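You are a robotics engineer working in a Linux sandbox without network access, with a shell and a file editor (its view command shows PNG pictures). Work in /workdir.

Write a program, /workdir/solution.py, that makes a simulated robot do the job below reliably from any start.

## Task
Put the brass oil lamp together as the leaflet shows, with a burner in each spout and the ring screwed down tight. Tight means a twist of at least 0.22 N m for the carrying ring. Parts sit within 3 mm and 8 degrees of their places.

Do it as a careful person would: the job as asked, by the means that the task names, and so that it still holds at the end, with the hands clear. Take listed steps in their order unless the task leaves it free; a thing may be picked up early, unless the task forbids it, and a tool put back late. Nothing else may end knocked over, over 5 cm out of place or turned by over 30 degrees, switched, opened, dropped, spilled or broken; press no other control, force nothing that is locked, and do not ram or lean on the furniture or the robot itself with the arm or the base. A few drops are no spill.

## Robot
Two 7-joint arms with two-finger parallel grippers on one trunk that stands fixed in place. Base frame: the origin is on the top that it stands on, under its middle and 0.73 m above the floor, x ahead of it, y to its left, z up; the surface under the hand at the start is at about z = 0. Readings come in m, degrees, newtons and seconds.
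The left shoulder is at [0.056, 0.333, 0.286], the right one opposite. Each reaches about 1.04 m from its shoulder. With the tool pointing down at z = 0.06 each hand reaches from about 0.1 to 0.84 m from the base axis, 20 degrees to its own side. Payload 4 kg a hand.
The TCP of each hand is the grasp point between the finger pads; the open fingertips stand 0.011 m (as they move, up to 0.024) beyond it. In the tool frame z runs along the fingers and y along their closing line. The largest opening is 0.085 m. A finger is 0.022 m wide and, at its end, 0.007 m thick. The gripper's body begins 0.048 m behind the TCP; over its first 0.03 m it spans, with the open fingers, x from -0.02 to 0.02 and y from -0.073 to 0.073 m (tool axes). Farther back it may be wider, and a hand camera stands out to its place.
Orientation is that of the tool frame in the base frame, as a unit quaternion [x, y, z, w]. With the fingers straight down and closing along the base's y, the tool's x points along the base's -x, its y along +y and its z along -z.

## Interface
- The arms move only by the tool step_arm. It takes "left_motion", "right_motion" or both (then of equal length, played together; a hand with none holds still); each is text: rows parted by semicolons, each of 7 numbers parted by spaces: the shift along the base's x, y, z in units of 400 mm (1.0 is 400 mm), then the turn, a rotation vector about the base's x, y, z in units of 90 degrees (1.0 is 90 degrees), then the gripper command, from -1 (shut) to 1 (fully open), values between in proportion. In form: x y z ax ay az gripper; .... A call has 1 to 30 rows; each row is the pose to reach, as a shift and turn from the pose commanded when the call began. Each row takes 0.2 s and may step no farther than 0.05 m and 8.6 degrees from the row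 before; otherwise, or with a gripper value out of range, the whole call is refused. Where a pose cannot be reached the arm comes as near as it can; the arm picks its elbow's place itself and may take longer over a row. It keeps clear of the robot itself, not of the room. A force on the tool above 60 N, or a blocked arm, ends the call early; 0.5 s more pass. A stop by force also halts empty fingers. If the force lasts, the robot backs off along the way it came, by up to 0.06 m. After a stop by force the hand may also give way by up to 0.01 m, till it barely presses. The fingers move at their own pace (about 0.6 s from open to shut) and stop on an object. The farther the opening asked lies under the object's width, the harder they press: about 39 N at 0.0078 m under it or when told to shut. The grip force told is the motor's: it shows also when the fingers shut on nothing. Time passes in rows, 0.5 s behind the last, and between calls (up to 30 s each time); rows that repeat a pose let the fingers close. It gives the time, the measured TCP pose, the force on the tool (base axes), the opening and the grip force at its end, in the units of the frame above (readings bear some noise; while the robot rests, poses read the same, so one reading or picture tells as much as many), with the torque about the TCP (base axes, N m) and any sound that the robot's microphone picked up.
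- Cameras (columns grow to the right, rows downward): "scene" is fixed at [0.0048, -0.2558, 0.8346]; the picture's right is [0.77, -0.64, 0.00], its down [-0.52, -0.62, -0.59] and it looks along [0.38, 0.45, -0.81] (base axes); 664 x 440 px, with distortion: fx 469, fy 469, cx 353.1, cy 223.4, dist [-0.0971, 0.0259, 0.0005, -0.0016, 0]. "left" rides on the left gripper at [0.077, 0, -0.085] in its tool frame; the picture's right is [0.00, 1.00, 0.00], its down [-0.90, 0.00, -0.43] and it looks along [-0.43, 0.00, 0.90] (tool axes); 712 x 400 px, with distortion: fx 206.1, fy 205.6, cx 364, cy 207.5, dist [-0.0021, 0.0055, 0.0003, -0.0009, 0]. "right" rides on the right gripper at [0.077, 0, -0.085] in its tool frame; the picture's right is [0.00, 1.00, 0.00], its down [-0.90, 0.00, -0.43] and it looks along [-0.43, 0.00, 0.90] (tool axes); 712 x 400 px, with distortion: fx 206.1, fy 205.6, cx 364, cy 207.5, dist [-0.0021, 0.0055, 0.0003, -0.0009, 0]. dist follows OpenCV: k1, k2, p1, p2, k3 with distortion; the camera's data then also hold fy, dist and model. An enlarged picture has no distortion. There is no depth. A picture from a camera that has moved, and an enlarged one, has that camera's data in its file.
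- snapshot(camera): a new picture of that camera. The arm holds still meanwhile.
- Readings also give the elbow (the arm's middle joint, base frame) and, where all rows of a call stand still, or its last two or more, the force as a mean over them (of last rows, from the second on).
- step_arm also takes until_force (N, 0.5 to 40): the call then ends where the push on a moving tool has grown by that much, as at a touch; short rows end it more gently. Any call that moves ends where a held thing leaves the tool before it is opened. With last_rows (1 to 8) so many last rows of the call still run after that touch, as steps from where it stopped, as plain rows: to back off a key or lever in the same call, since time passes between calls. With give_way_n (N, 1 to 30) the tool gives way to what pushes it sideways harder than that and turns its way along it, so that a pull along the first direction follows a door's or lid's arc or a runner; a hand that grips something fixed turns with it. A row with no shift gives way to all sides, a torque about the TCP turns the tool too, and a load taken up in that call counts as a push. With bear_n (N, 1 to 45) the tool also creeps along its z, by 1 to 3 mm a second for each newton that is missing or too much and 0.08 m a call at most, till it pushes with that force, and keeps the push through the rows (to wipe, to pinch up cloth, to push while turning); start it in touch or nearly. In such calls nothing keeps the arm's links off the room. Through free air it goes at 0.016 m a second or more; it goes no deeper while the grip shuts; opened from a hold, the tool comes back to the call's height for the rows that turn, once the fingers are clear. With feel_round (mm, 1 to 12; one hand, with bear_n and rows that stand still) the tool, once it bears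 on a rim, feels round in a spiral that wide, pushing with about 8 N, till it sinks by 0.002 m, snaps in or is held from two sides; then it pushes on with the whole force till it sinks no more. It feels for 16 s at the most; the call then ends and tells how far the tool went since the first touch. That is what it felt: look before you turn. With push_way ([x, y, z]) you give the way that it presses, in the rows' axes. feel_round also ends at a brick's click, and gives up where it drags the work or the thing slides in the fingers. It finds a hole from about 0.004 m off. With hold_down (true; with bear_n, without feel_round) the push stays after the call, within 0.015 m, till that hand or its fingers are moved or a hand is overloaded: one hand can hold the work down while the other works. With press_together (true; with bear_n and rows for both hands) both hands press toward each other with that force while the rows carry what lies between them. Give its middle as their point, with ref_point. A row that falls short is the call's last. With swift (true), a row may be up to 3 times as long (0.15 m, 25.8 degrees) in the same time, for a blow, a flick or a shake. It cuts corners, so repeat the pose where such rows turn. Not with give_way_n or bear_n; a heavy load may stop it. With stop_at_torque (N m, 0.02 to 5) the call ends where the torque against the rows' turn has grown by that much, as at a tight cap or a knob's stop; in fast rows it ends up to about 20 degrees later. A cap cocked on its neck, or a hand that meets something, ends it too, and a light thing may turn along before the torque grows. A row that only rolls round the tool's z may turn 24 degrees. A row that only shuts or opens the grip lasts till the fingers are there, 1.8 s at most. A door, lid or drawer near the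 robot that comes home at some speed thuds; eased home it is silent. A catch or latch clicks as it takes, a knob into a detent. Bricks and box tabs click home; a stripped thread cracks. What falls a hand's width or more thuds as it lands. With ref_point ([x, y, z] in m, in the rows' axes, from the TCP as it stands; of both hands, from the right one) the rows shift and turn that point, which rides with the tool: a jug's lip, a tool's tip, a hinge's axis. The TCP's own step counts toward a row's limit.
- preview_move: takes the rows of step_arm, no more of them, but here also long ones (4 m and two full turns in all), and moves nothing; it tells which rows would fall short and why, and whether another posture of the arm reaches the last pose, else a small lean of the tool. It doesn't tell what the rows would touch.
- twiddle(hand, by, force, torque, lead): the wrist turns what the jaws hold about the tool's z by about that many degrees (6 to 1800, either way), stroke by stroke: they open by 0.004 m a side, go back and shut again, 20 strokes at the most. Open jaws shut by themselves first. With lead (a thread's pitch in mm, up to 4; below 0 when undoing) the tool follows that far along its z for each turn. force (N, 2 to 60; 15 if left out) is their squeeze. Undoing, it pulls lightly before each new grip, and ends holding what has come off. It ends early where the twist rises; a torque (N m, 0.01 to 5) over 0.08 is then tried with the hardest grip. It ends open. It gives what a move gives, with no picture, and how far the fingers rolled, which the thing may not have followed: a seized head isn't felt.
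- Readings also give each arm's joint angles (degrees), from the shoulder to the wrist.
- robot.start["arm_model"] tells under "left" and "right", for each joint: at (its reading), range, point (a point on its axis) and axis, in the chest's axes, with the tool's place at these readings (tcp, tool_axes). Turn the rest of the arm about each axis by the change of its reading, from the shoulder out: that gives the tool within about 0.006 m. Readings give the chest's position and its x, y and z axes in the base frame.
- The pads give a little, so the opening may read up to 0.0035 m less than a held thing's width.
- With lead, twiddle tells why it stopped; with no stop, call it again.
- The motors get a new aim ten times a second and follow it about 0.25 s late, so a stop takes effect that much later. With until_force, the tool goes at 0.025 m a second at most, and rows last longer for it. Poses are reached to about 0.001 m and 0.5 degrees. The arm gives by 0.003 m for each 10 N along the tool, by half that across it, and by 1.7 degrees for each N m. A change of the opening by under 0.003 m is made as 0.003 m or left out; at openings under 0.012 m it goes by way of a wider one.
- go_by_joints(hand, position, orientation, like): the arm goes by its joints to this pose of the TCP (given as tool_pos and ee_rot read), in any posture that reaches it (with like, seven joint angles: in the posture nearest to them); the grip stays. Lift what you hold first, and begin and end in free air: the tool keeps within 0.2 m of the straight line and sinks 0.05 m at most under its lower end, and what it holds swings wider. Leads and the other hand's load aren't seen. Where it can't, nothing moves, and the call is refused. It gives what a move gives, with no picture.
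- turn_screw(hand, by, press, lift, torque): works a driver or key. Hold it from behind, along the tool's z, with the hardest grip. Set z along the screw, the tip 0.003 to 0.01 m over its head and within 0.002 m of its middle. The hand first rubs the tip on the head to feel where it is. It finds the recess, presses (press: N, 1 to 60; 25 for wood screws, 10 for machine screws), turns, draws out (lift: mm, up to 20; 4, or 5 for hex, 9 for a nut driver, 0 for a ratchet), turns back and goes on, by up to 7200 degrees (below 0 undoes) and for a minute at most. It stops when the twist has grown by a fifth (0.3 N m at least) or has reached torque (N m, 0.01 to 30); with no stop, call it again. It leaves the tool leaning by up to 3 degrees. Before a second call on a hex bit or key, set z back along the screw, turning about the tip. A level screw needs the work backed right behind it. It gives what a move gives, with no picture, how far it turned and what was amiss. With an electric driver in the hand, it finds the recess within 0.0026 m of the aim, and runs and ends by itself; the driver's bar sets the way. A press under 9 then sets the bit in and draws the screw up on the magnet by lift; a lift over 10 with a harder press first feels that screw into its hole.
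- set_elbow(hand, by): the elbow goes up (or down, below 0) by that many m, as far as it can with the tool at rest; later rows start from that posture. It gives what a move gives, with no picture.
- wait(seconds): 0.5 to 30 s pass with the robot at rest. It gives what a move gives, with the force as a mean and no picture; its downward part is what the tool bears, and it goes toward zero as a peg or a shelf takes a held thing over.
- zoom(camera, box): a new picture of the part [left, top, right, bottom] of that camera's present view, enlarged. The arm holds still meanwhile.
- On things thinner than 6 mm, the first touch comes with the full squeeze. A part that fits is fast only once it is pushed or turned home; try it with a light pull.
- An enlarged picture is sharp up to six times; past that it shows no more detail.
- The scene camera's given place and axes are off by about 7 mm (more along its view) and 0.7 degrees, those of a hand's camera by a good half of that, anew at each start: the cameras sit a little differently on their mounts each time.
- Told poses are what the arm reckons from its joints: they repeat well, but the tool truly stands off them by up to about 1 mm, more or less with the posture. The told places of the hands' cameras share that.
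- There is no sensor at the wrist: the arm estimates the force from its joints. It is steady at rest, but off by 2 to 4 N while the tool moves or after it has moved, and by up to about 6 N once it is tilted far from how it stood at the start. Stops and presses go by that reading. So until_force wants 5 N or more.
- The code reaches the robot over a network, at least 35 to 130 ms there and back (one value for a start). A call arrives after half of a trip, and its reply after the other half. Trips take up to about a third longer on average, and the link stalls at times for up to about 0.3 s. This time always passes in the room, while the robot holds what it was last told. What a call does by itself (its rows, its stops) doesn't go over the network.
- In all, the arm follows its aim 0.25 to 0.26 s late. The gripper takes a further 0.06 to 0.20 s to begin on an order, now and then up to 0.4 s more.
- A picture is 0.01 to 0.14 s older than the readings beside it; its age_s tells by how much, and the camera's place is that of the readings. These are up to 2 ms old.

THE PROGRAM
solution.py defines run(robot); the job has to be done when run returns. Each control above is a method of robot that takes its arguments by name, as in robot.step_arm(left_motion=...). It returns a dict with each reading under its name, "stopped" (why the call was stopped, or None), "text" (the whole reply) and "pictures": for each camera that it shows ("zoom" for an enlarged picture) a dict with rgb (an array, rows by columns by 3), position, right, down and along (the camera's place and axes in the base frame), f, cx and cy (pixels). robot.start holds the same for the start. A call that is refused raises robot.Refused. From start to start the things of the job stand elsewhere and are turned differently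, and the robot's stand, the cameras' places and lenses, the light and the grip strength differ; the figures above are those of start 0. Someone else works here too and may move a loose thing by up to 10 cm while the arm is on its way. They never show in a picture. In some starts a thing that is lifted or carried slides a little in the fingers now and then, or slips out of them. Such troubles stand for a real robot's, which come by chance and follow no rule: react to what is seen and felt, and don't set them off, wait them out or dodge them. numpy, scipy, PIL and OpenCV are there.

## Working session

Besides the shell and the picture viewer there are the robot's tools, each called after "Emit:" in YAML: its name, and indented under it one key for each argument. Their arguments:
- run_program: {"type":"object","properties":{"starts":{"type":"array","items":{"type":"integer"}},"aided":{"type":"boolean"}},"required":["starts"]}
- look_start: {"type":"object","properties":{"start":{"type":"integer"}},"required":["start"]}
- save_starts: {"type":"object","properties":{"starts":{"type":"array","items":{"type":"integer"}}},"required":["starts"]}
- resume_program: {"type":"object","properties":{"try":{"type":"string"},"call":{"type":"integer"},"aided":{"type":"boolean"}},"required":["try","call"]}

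Start 0 reads:
time_s: 0.0
left_tool_pos: [0.4278, 0.3349, 0.3439]
left_ee_rot: [0.001, 1.0, 0.0, 0.001]
left_contact_force: [0.0, 0.0, 0.2]
left_ft_torque: [0.0, 0.01, 0.01]
left_width: 0.0851
left_gripper_force: 0.1
left_joint angles: [-55.4, 36.1, -95.7, 89.6, 35.9, 93.6, 141.1]
left_elbow: [0.1881, 0.537, 0.63]
right_tool_pos: [0.3713, -0.0572, 0.3263]
right_ee_rot: [0.0, 1.0, -0.001, 0.001]
right_contact_force: [0.0, 0.0, 0.0]
right_ft_torque: [-0.03, -0.01, 0.02]
right_width: 0.0851
right_gripper_force: 0.1
right_joint angles: [31.4, 15.1, -13.0, 85.7, 3.5, 79.5, 135.5]
right_elbow: [0.155, -0.2781, 0.6922]
chest position: [0.0, 0.0002, 0.2858]
chest axes: [[1.0, 0.0, 0.0], [0.0, 1.0, 0.0], [0.0, 0.0, 1.0]]
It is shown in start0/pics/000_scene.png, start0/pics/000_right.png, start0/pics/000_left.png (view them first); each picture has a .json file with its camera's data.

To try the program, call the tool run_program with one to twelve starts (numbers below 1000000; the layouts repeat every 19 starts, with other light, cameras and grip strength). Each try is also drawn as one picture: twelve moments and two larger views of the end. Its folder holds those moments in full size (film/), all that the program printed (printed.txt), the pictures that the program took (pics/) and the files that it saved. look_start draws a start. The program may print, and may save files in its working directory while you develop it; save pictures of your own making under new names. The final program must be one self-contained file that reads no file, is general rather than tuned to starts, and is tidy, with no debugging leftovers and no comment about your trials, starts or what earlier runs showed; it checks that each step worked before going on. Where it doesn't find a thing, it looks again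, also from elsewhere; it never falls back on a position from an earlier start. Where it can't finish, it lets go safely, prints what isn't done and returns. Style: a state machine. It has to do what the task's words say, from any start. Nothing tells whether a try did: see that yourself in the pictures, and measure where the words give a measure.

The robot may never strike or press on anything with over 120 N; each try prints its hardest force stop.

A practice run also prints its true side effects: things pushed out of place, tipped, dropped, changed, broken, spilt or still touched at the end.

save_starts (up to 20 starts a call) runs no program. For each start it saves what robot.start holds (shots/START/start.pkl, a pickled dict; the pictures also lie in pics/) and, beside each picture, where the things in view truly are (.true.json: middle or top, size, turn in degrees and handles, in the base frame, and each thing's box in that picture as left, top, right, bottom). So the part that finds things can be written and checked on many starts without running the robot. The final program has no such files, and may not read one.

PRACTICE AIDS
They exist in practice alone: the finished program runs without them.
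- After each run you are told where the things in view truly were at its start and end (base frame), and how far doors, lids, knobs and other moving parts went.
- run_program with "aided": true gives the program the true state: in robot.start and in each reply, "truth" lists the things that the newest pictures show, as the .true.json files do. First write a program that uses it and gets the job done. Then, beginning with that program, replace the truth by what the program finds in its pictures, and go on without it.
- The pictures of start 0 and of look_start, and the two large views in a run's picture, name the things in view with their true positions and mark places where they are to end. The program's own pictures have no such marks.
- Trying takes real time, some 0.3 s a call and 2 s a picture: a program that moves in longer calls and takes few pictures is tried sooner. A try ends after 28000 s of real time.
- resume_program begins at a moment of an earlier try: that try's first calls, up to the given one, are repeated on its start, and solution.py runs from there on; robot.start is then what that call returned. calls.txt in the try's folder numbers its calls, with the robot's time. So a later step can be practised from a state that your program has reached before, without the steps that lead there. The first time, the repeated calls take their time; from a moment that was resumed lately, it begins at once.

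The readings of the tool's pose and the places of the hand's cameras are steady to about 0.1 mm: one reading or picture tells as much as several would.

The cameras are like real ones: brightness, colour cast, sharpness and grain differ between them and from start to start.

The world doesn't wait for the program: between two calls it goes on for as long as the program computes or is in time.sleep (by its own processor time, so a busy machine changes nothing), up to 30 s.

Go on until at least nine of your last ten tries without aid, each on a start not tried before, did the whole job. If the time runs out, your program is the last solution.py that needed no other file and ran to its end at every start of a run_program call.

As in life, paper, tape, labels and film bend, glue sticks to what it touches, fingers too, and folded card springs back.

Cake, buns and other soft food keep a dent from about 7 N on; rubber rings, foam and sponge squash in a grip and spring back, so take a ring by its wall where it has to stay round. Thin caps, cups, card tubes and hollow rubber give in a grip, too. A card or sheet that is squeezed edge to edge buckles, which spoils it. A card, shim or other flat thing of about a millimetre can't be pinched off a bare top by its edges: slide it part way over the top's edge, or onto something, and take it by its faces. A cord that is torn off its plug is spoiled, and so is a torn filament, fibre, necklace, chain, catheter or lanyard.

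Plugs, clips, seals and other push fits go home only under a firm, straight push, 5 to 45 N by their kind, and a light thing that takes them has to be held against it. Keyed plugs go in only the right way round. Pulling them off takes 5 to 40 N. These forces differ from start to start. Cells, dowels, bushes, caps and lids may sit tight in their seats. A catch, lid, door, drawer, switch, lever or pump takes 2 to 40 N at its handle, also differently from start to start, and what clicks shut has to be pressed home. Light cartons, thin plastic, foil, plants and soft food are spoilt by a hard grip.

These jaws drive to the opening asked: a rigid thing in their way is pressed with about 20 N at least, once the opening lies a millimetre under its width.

```bash
cd /workdir; ls -laR . | head -50; cat start0/pics/*.json; nproc; free -g; python3 -c "import sys,numpy,scipy,cv2,PIL;print(sys.version,numpy.__version__,scipy.__version__,cv2.__version__,PIL.__version__)"
```

```text
.:
total 16
drwxr-xr-x  4 agent agent 4096 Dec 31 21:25 .
drwxr-xr-x 22 root  root  4096 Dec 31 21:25 ..
drwxr-xr-x  2 agent agent 4096 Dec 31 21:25 pics
drwxr-xr-x  3 agent agent 4096 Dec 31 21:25 start0

./pics:
total 8
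drwxr-xr-x 2 agent agent 4096 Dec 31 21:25 .
drwxr-xr-x 4 agent agent 4096 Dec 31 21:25 ..

./start0:
total 12
drwxr-xr-x 3 agent agent 4096 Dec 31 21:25 .
drwxr-xr-x 4 agent agent 4096 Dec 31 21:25 ..
drwxr-xr-x 2 agent agent 4096 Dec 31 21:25 pics

./start0/pics:
total 1276
drwxr-xr-x 2 agent agent   4096 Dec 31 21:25 .
drwxr-xr-x 3 agent agent   4096 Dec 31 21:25 ..
-rw-r--r-- 1 agent agent    275 Jan  1  1970 000_left.json
-rw-r--r-- 1 agent agent 434224 Jan  1  1970 000_left.png
-rw-r--r-- 1 agent agent    272 Jan  1  1970 000_right.json
-rw-r--r-- 1 agent agent 400117 Jan  1  1970 000_right.png
-rw-r--r-- 1 agent agent    276 Jan  1  1970 000_scene.json
-rw-r--r-- 1 agent agent 443330 Jan  1  1970 000_scene.png
{"position": [0.3512, 0.3348, 0.4292], "right": [0.0015, 1.0, -0.0026], "down": [0.9023, -0.0003, 0.4311], "along": [0.4311, -0.003, -0.9023], "f": 206.1, "cx": 364.0, "cy": 207.5, "fy": 205.6, "dist": [-0.0021, 0.0055, 0.0003, -0.0009, 0], "model": "radial", "age_s": 0.033}{"position": [0.295, -0.0576, 0.4119], "right": [0.0, 1.0, -0.0026], "down": [0.9019, 0.0011, 0.4319], "along": [0.4319, -0.0023, -0.9019], "f": 206.1, "cx": 364.0, "cy": 207.5, "fy": 205.6, "dist": [-0.0021, 0.0055, 0.0003, -0.0009, 0], "model": "radial", "age_s": 0.028}{"position": [0.0048, -0.2558, 0.8346], "right": [0.7672, -0.6414, 0.0], "down": [-0.5181, -0.6198, -0.5893], "along": [0.378, 0.4522, -0.8079], "f": 469.0, "cx": 353.1, "cy": 223.4, "fy": 469.0, "dist": [-0.0971, 0.0259, 0.0005, -0.0016, 0], "model": "radial", "age_s": 0.02}2
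               total        used        free      shared  buff/cache   available
Mem:               3           0           3           0           0           3
Swap:              0           0           0
3.13.15 (main, Aug  5 2026, 12:25:43) [GCC 15.3.0] 2.3.5 1.16.1 4.12.0 12.3.0
```

View /workdir/start0/pics/000_scene.png

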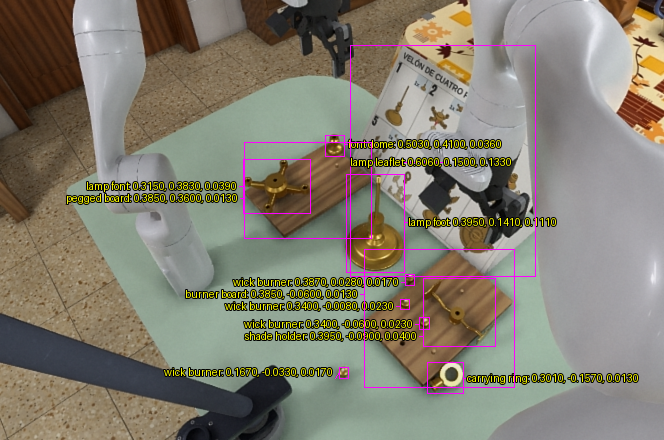

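View /workdir/start0/pics/000_right.png

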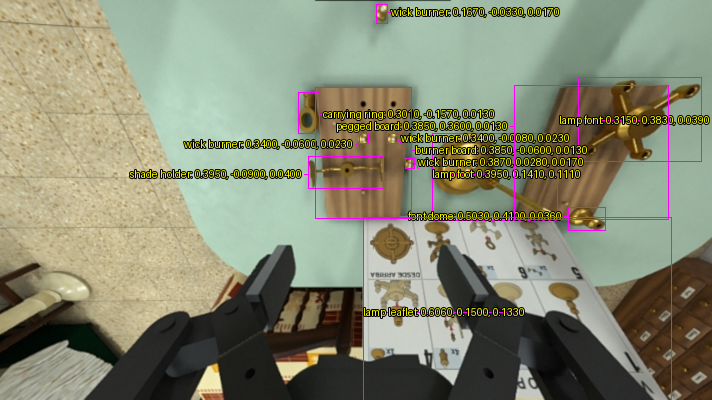

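View /workdir/start0/pics/000_left.png

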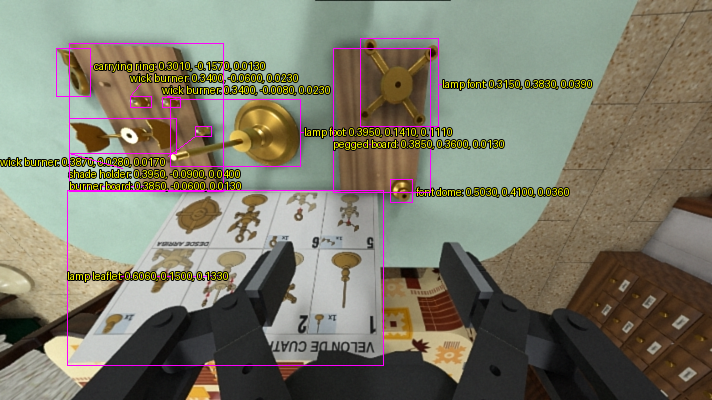

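Emit:
save_starts:
  starts: [0,1,2,3,4,5,6,7,8,9,10,11,12,13,14,15,16,17,18]

```text
shots/0: start.pkl, pics/000_scene.true.json, pics/000_right.true.json, pics/000_left.true.json
shots/1: start.pkl, pics/000_scene.true.json, pics/000_right.true.json, pics/000_left.true.json
shots/2: start.pkl, pics/000_scene.true.json, pics/000_right.true.json, pics/000_left.true.json
shots/3: start.pkl, pics/000_scene.true.json, pics/000_right.true.json, pics/000_left.true.json
shots/4: start.pkl, pics/000_scene.true.json, pics/000_right.true.json, pics/000_left.true.json
shots/5: start.pkl, pics/000_scene.true.json, pics/000_right.true.json, pics/000_left.true.json
shots/6: start.pkl, pics/000_scene.true.json, pics/000_right.true.json, pics/000_left.true.json
shots/7: start.pkl, pics/000_scene.true.json, pics/000_right.true.json, pics/000_left.true.json
shots/8: start.pkl, pics/000_scene.true.json, pics/000_right.true.json, pics/000_left.true.json
shots/9: start.pkl, pics/000_scene.true.json, pics/000_right.true.json, pics/000_left.true.json
shots/10: start.pkl, pics/000_scene.true.json, pics/000_right.true.json, pics/000_left.true.json
shots/11: start.pkl, pics/000_scene.true.json, pics/000_right.true.json, pics/000_left.true.json
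shots/12: start.pkl, pics/000_scene.true.json, pics/000_right.true.json, pics/000_left.true.json
shots/13: start.pkl, pics/000_scene.true.json, pics/000_right.true.json, pics/000_left.true.json
shots/14: start.pkl, pics/000_scene.true.json, pics/000_right.true.json, pics/000_left.true.json
shots/15: start.pkl, pics/000_scene.true.json, pics/000_right.true.json, pics/000_left.true.json
shots/16: start.pkl, pics/000_scene.true.json, pics/000_right.true.json, pics/000_left.true.json
shots/17: start.pkl, pics/000_scene.true.json, pics/000_right.true.json, pics/000_left.true.json
shots/18: start.pkl, pics/000_scene.true.json, pics/000_right.true.json, pics/000_left.true.json
```

```bash
cd /workdir; ls shots/0 shots/0/pics; cat shots/0/pics/000_scene.true.json; python3 -c "
import pickle
d=pickle.load(open('shots/0/start.pkl','rb'))
for k,v in d.items():
    if k=='pictures':
        for c,p in v.items(): print(c,{a:(b if a!='rgb' else b.shape) for a,b in p.items()})
    else: print(k,v)
"
```

```text
shots/0:
pics
start.pkl

shots/0/pics:
000_left.json
000_left.png
000_left.true.json
000_right.json
000_right.png
000_right.true.json
000_scene.json
000_scene.png
000_scene.true.json
{"time_s": 0.0, "things": [{"name": "lamp foot", "centre": [0.395, 0.141, 0.111], "size": [0.124, 0.124, 0.222], "yaw": -68.0, "tilt": 0, "foot_top_z": [0.0, 0.222], "box": [346, 174, 404, 272]}, {"name": "lamp font", "centre": [0.315, 0.383, 0.039], "size": [0.152, 0.152, 0.046], "yaw": -50.0, "tilt": 0, "foot_top_z": [0.016, 0.062], "box": [243, 159, 310, 213]}, {"name": "wick burner", "centre": [0.387, 0.028, 0.017], "size": [0.016, 0.016, 0.034], "yaw": -94.0, "tilt": 0, "foot_top_z": [0.0, 0.034], "box": [405, 274, 414, 285]}, {"name": "wick burner", "centre": [0.167, -0.033, 0.017], "size":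 [0.016, 0.016, 0.034], "yaw": 49.0, "tilt": 0, "foot_top_z": [0.0, 0.034], "box": [339, 367, 348, 378]}, {"name": "wick burner", "centre": [0.34, -0.008, 0.023], "size": [0.016, 0.016, 0.034], "yaw": -90.0, "tilt": 0, "foot_top_z": [0.006, 0.04], "box": [400, 299, 409, 309]}, {"name": "wick burner", "centre": [0.34, -0.06, 0.023], "size": [0.016, 0.016, 0.034], "yaw": -90.0, "tilt": 0, "foot_top_z": [0.006, 0.04], "box": [419, 317, 429, 329]}, {"name": "font dome", "centre": [0.503, 0.41, 0.036], "size": [0.044, 0.044, 0.04], "yaw": 105.0, "tilt": 0, "foot_top_z": [0.016, 0.056], "box": [325, 135, 344, 156]}, {"name": "shade holder", "centre": [0.395, -0.09, 0.04], "size": [0.13, 0.048, 0.048], "yaw": 93.0, "tilt": 0, "foot_top_z": [0.016, 0.064], "box": [423, 278, 495, 346]}, {"name": "carrying ring", "centre": [0.301, -0.157, 0.013], "size": [0.044, 0.021, 0.063], "yaw": 84.0, "tilt": 85, "foot_top_z": [-0.009, 0.035], "box": [427, 362, 463, 393]}, {"name": "burner board", "centre": [0.385, -0.06, 0.013], "size": [0.16, 0.25, 0.026], "yaw": -90.0, "tilt": 0, "foot_top_z": [0.0, 0.026], "box": [364, 249, 514, 387]}, {"name": "pegged board", "centre": [0.385, 0.36, 0.013], "size": [0.16, 0.25, 0.026], "yaw": -90.0, "tilt": 0, "foot_top_z": [0.0, 0.026], "box": [244, 142, 371, 238]}, {"name": "lamp leaflet", "centre": [0.606, 0.15, 0.133], "size": [0.42, 0.193, 0.265], "yaw": -90.0, "tilt": 0, "foot_top_z": [0.0, 0.265], "box": [350, 45, 535, 276]}]}stopped None
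text time_s: 0.0
left_tool_pos: [0.4278, 0.3349, 0.3439]
left_ee_rot: [0.001, 1.0, 0.0, 0.001]
left_contact_force: [0.0, 0.0, 0.2]
left_ft_torque: [0.0, 0.01, 0.01]
left_width: 0.0851
left_gripper_force: 0.1
left_joint angles: [-55.4, 36.1, -95.7, 89.6, 35.9, 93.6, 141.1]
left_elbow: [0.1881, 0.537, 0.63]
right_tool_pos: [0.3713, -0.0572, 0.3263]
right_ee_rot: [0.0, 1.0, -0.001, 0.001]
right_contact_force: [0.0, 0.0, 0.0]
right_ft_torque: [-0.03, -0.01, 0.02]
right_width: 0.0851
right_gripper_force: 0.1
right_joint angles: [31.4, 15.1, -13.0, 85.7, 3.5, 79.5, 135.5]
right_elbow: [0.155, -0.2781, 0.6922]
chest position: [0.0, 0.0002, 0.2858]
chest axes: [[1.0, 0.0, 0.0], [0.0, 1.0, 0.0], [0.0, 0.0, 1.0]]
time_s 0.0
left_tool_pos [0.4278, 0.3349, 0.3439]
left_ee_rot [0.001, 1.0, 0.0, 0.001]
left_contact_force [0.0, 0.0, 0.2]
left_ft_torque [0.0, 0.01, 0.01]
left_width 0.0851
left_gripper_force 0.1
left_joint angles [-55.4, 36.1, -95.7, 89.6, 35.9, 93.6, 141.1]
left_elbow [0.1881, 0.537, 0.63]
right_tool_pos [0.3713, -0.0572, 0.3263]
right_ee_rot [0.0, 1.0, -0.001, 0.001]
right_contact_force [0.0, 0.0, 0.0]
right_ft_torque [-0.03, -0.01, 0.02]
right_width 0.0851
right_gripper_force 0.1
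right_joint angles [31.4, 15.1, -13.0, 85.7, 3.5, 79.5, 135.5]
right_elbow [0.155, -0.2781, 0.6922]
chest position [0.0, 0.0002, 0.2858]
chest axes [[1.0, 0.0, 0.0], [0.0, 1.0, 0.0], [0.0, 0.0, 1.0]]
scene {'position': array([ 0.0048, -0.2558,  0.8346]), 'right': array([ 0.7672, -0.6414,  0.    ]), 'down': array([-0.5181, -0.6198, -0.5893]), 'along': array([ 0.378 ,  0.4522, -0.8079]), 'f': 469.0, 'cx': 353.1, 'cy': 223.4, 'fy': 469.0, 'dist': array([-0.0971,  0.0259,  0.0005, -0.0016,  0.    ]), 'model': 'radial', 'age_s': 0.02, 'rgb': (440, 664, 3)}
right {'position': array([ 0.295 , -0.0576,  0.4119]), 'right': array([ 0.    ,  1.    , -0.0026]), 'down': array([0.9019, 0.0011, 0.4319]), 'along': array([ 0.4319, -0.0023, -0.9019]), 'f': 206.1, 'cx': 364.0, 'cy': 207.5, 'fy': 205.6, 'dist': array([-0.0021,  0.0055,  0.0003, -0.0009,  0.    ]), 'model': 'radial', 'age_s': 0.028, 'rgb': (400, 712, 3)}
left {'position': array([0.3512, 0.3348, 0.4292]), 'right': array([ 0.0015,  1.    , -0.0026]), 'down': array([ 9.023e-01, -3.000e-04,  4.311e-01]), 'along': array([ 0.4311, -0.003 , -0.9023]), 'f': 206.1, 'cx': 364.0, 'cy': 207.5, 'fy': 205.6, 'dist': array([-0.0021,  0.0055,  0.0003, -0.0009,  0.    ]), 'model': 'radial', 'age_s': 0.033, 'rgb': (400, 712, 3)}
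arm_model {'left': {'at': [-55.4, 36.06, -95.72, 89.62, 35.94, 93.6, 141.05], 'range': [[-175.0, 175.0], [-126.0, 126.0], [-175.0, 175.0], [2.0, 145.0], [-175.0, 175.0], [-117.0, 117.0], [-175.0, 175.0]], 'point': [[0.06, 0.33, -0.1283], [0.0556, 0.3331, 0.0], [0.1206, 0.4386, 0.1701], [0.1875, 0.5367, 0.3439], [0.3457, 0.4019, 0.361], [0.4277, 0.3352, 0.3678], [0.4278, 0.335, 0.2003]], 'axis': [[0.0, 0.0, -1.0], [-0.8232, 0.5678, 0.0], [0.3342, 0.4845, 0.8084], [0.5388, 0.6055, -0.5857], [0.7755, -0.6281, 0.064], [0.6294, 0.7771, 0.0], [0.001, -0.0008, -1.0]], 'slides': [False, False, False, False, False, False, False], 'tcp': [0.4279, 0.3349, 0.0583], 'tool_axes': [[-1.0, 0.001, -0.001], [0.001, 1.0, -0.0008], [0.001, -0.0008, -1.0]]}, 'right': {'at': [31.37, 15.08, -12.96, 85.74, 3.52, 79.54, 135.49], 'range': [[-175.0, 175.0], [-126.0, 126.0], [-175.0, 175.0], [2.0, 145.0], [-175.0, 175.0], [-117.0, 117.0], [-175.0, 175.0]], 'point': [[0.06, -0.33, -0.1283], [0.0628, -0.3346, 0.0], [0.1128, -0.3116, 0.2032], [0.1551, -0.2785, 0.4067], [0.2969, -0.1302, 0.3693], [0.3711, -0.057, 0.3502], [0.3712, -0.0571, 0.1827]], 'axis': [[0.0, 0.0, 1.0], [-0.5205, 0.8538, 0.0], [-0.2221, -0.1354, -0.9656], [-0.6922, 0.7193, 0.0584], [-0.7013, -0.6895, 0.181], [-0.7014, 0.7128, -0.002], [-0.0018, 0.001, 1.0]], 'slides': [False, False, False, False, False, False, False], 'tcp': [0.3715, -0.0572, 0.0407], 'tool_axes': [[-1.0, -0.0004, -0.0018], [-0.0004, 1.0, -0.001], [0.0018, -0.001, -1.0]]}}
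```

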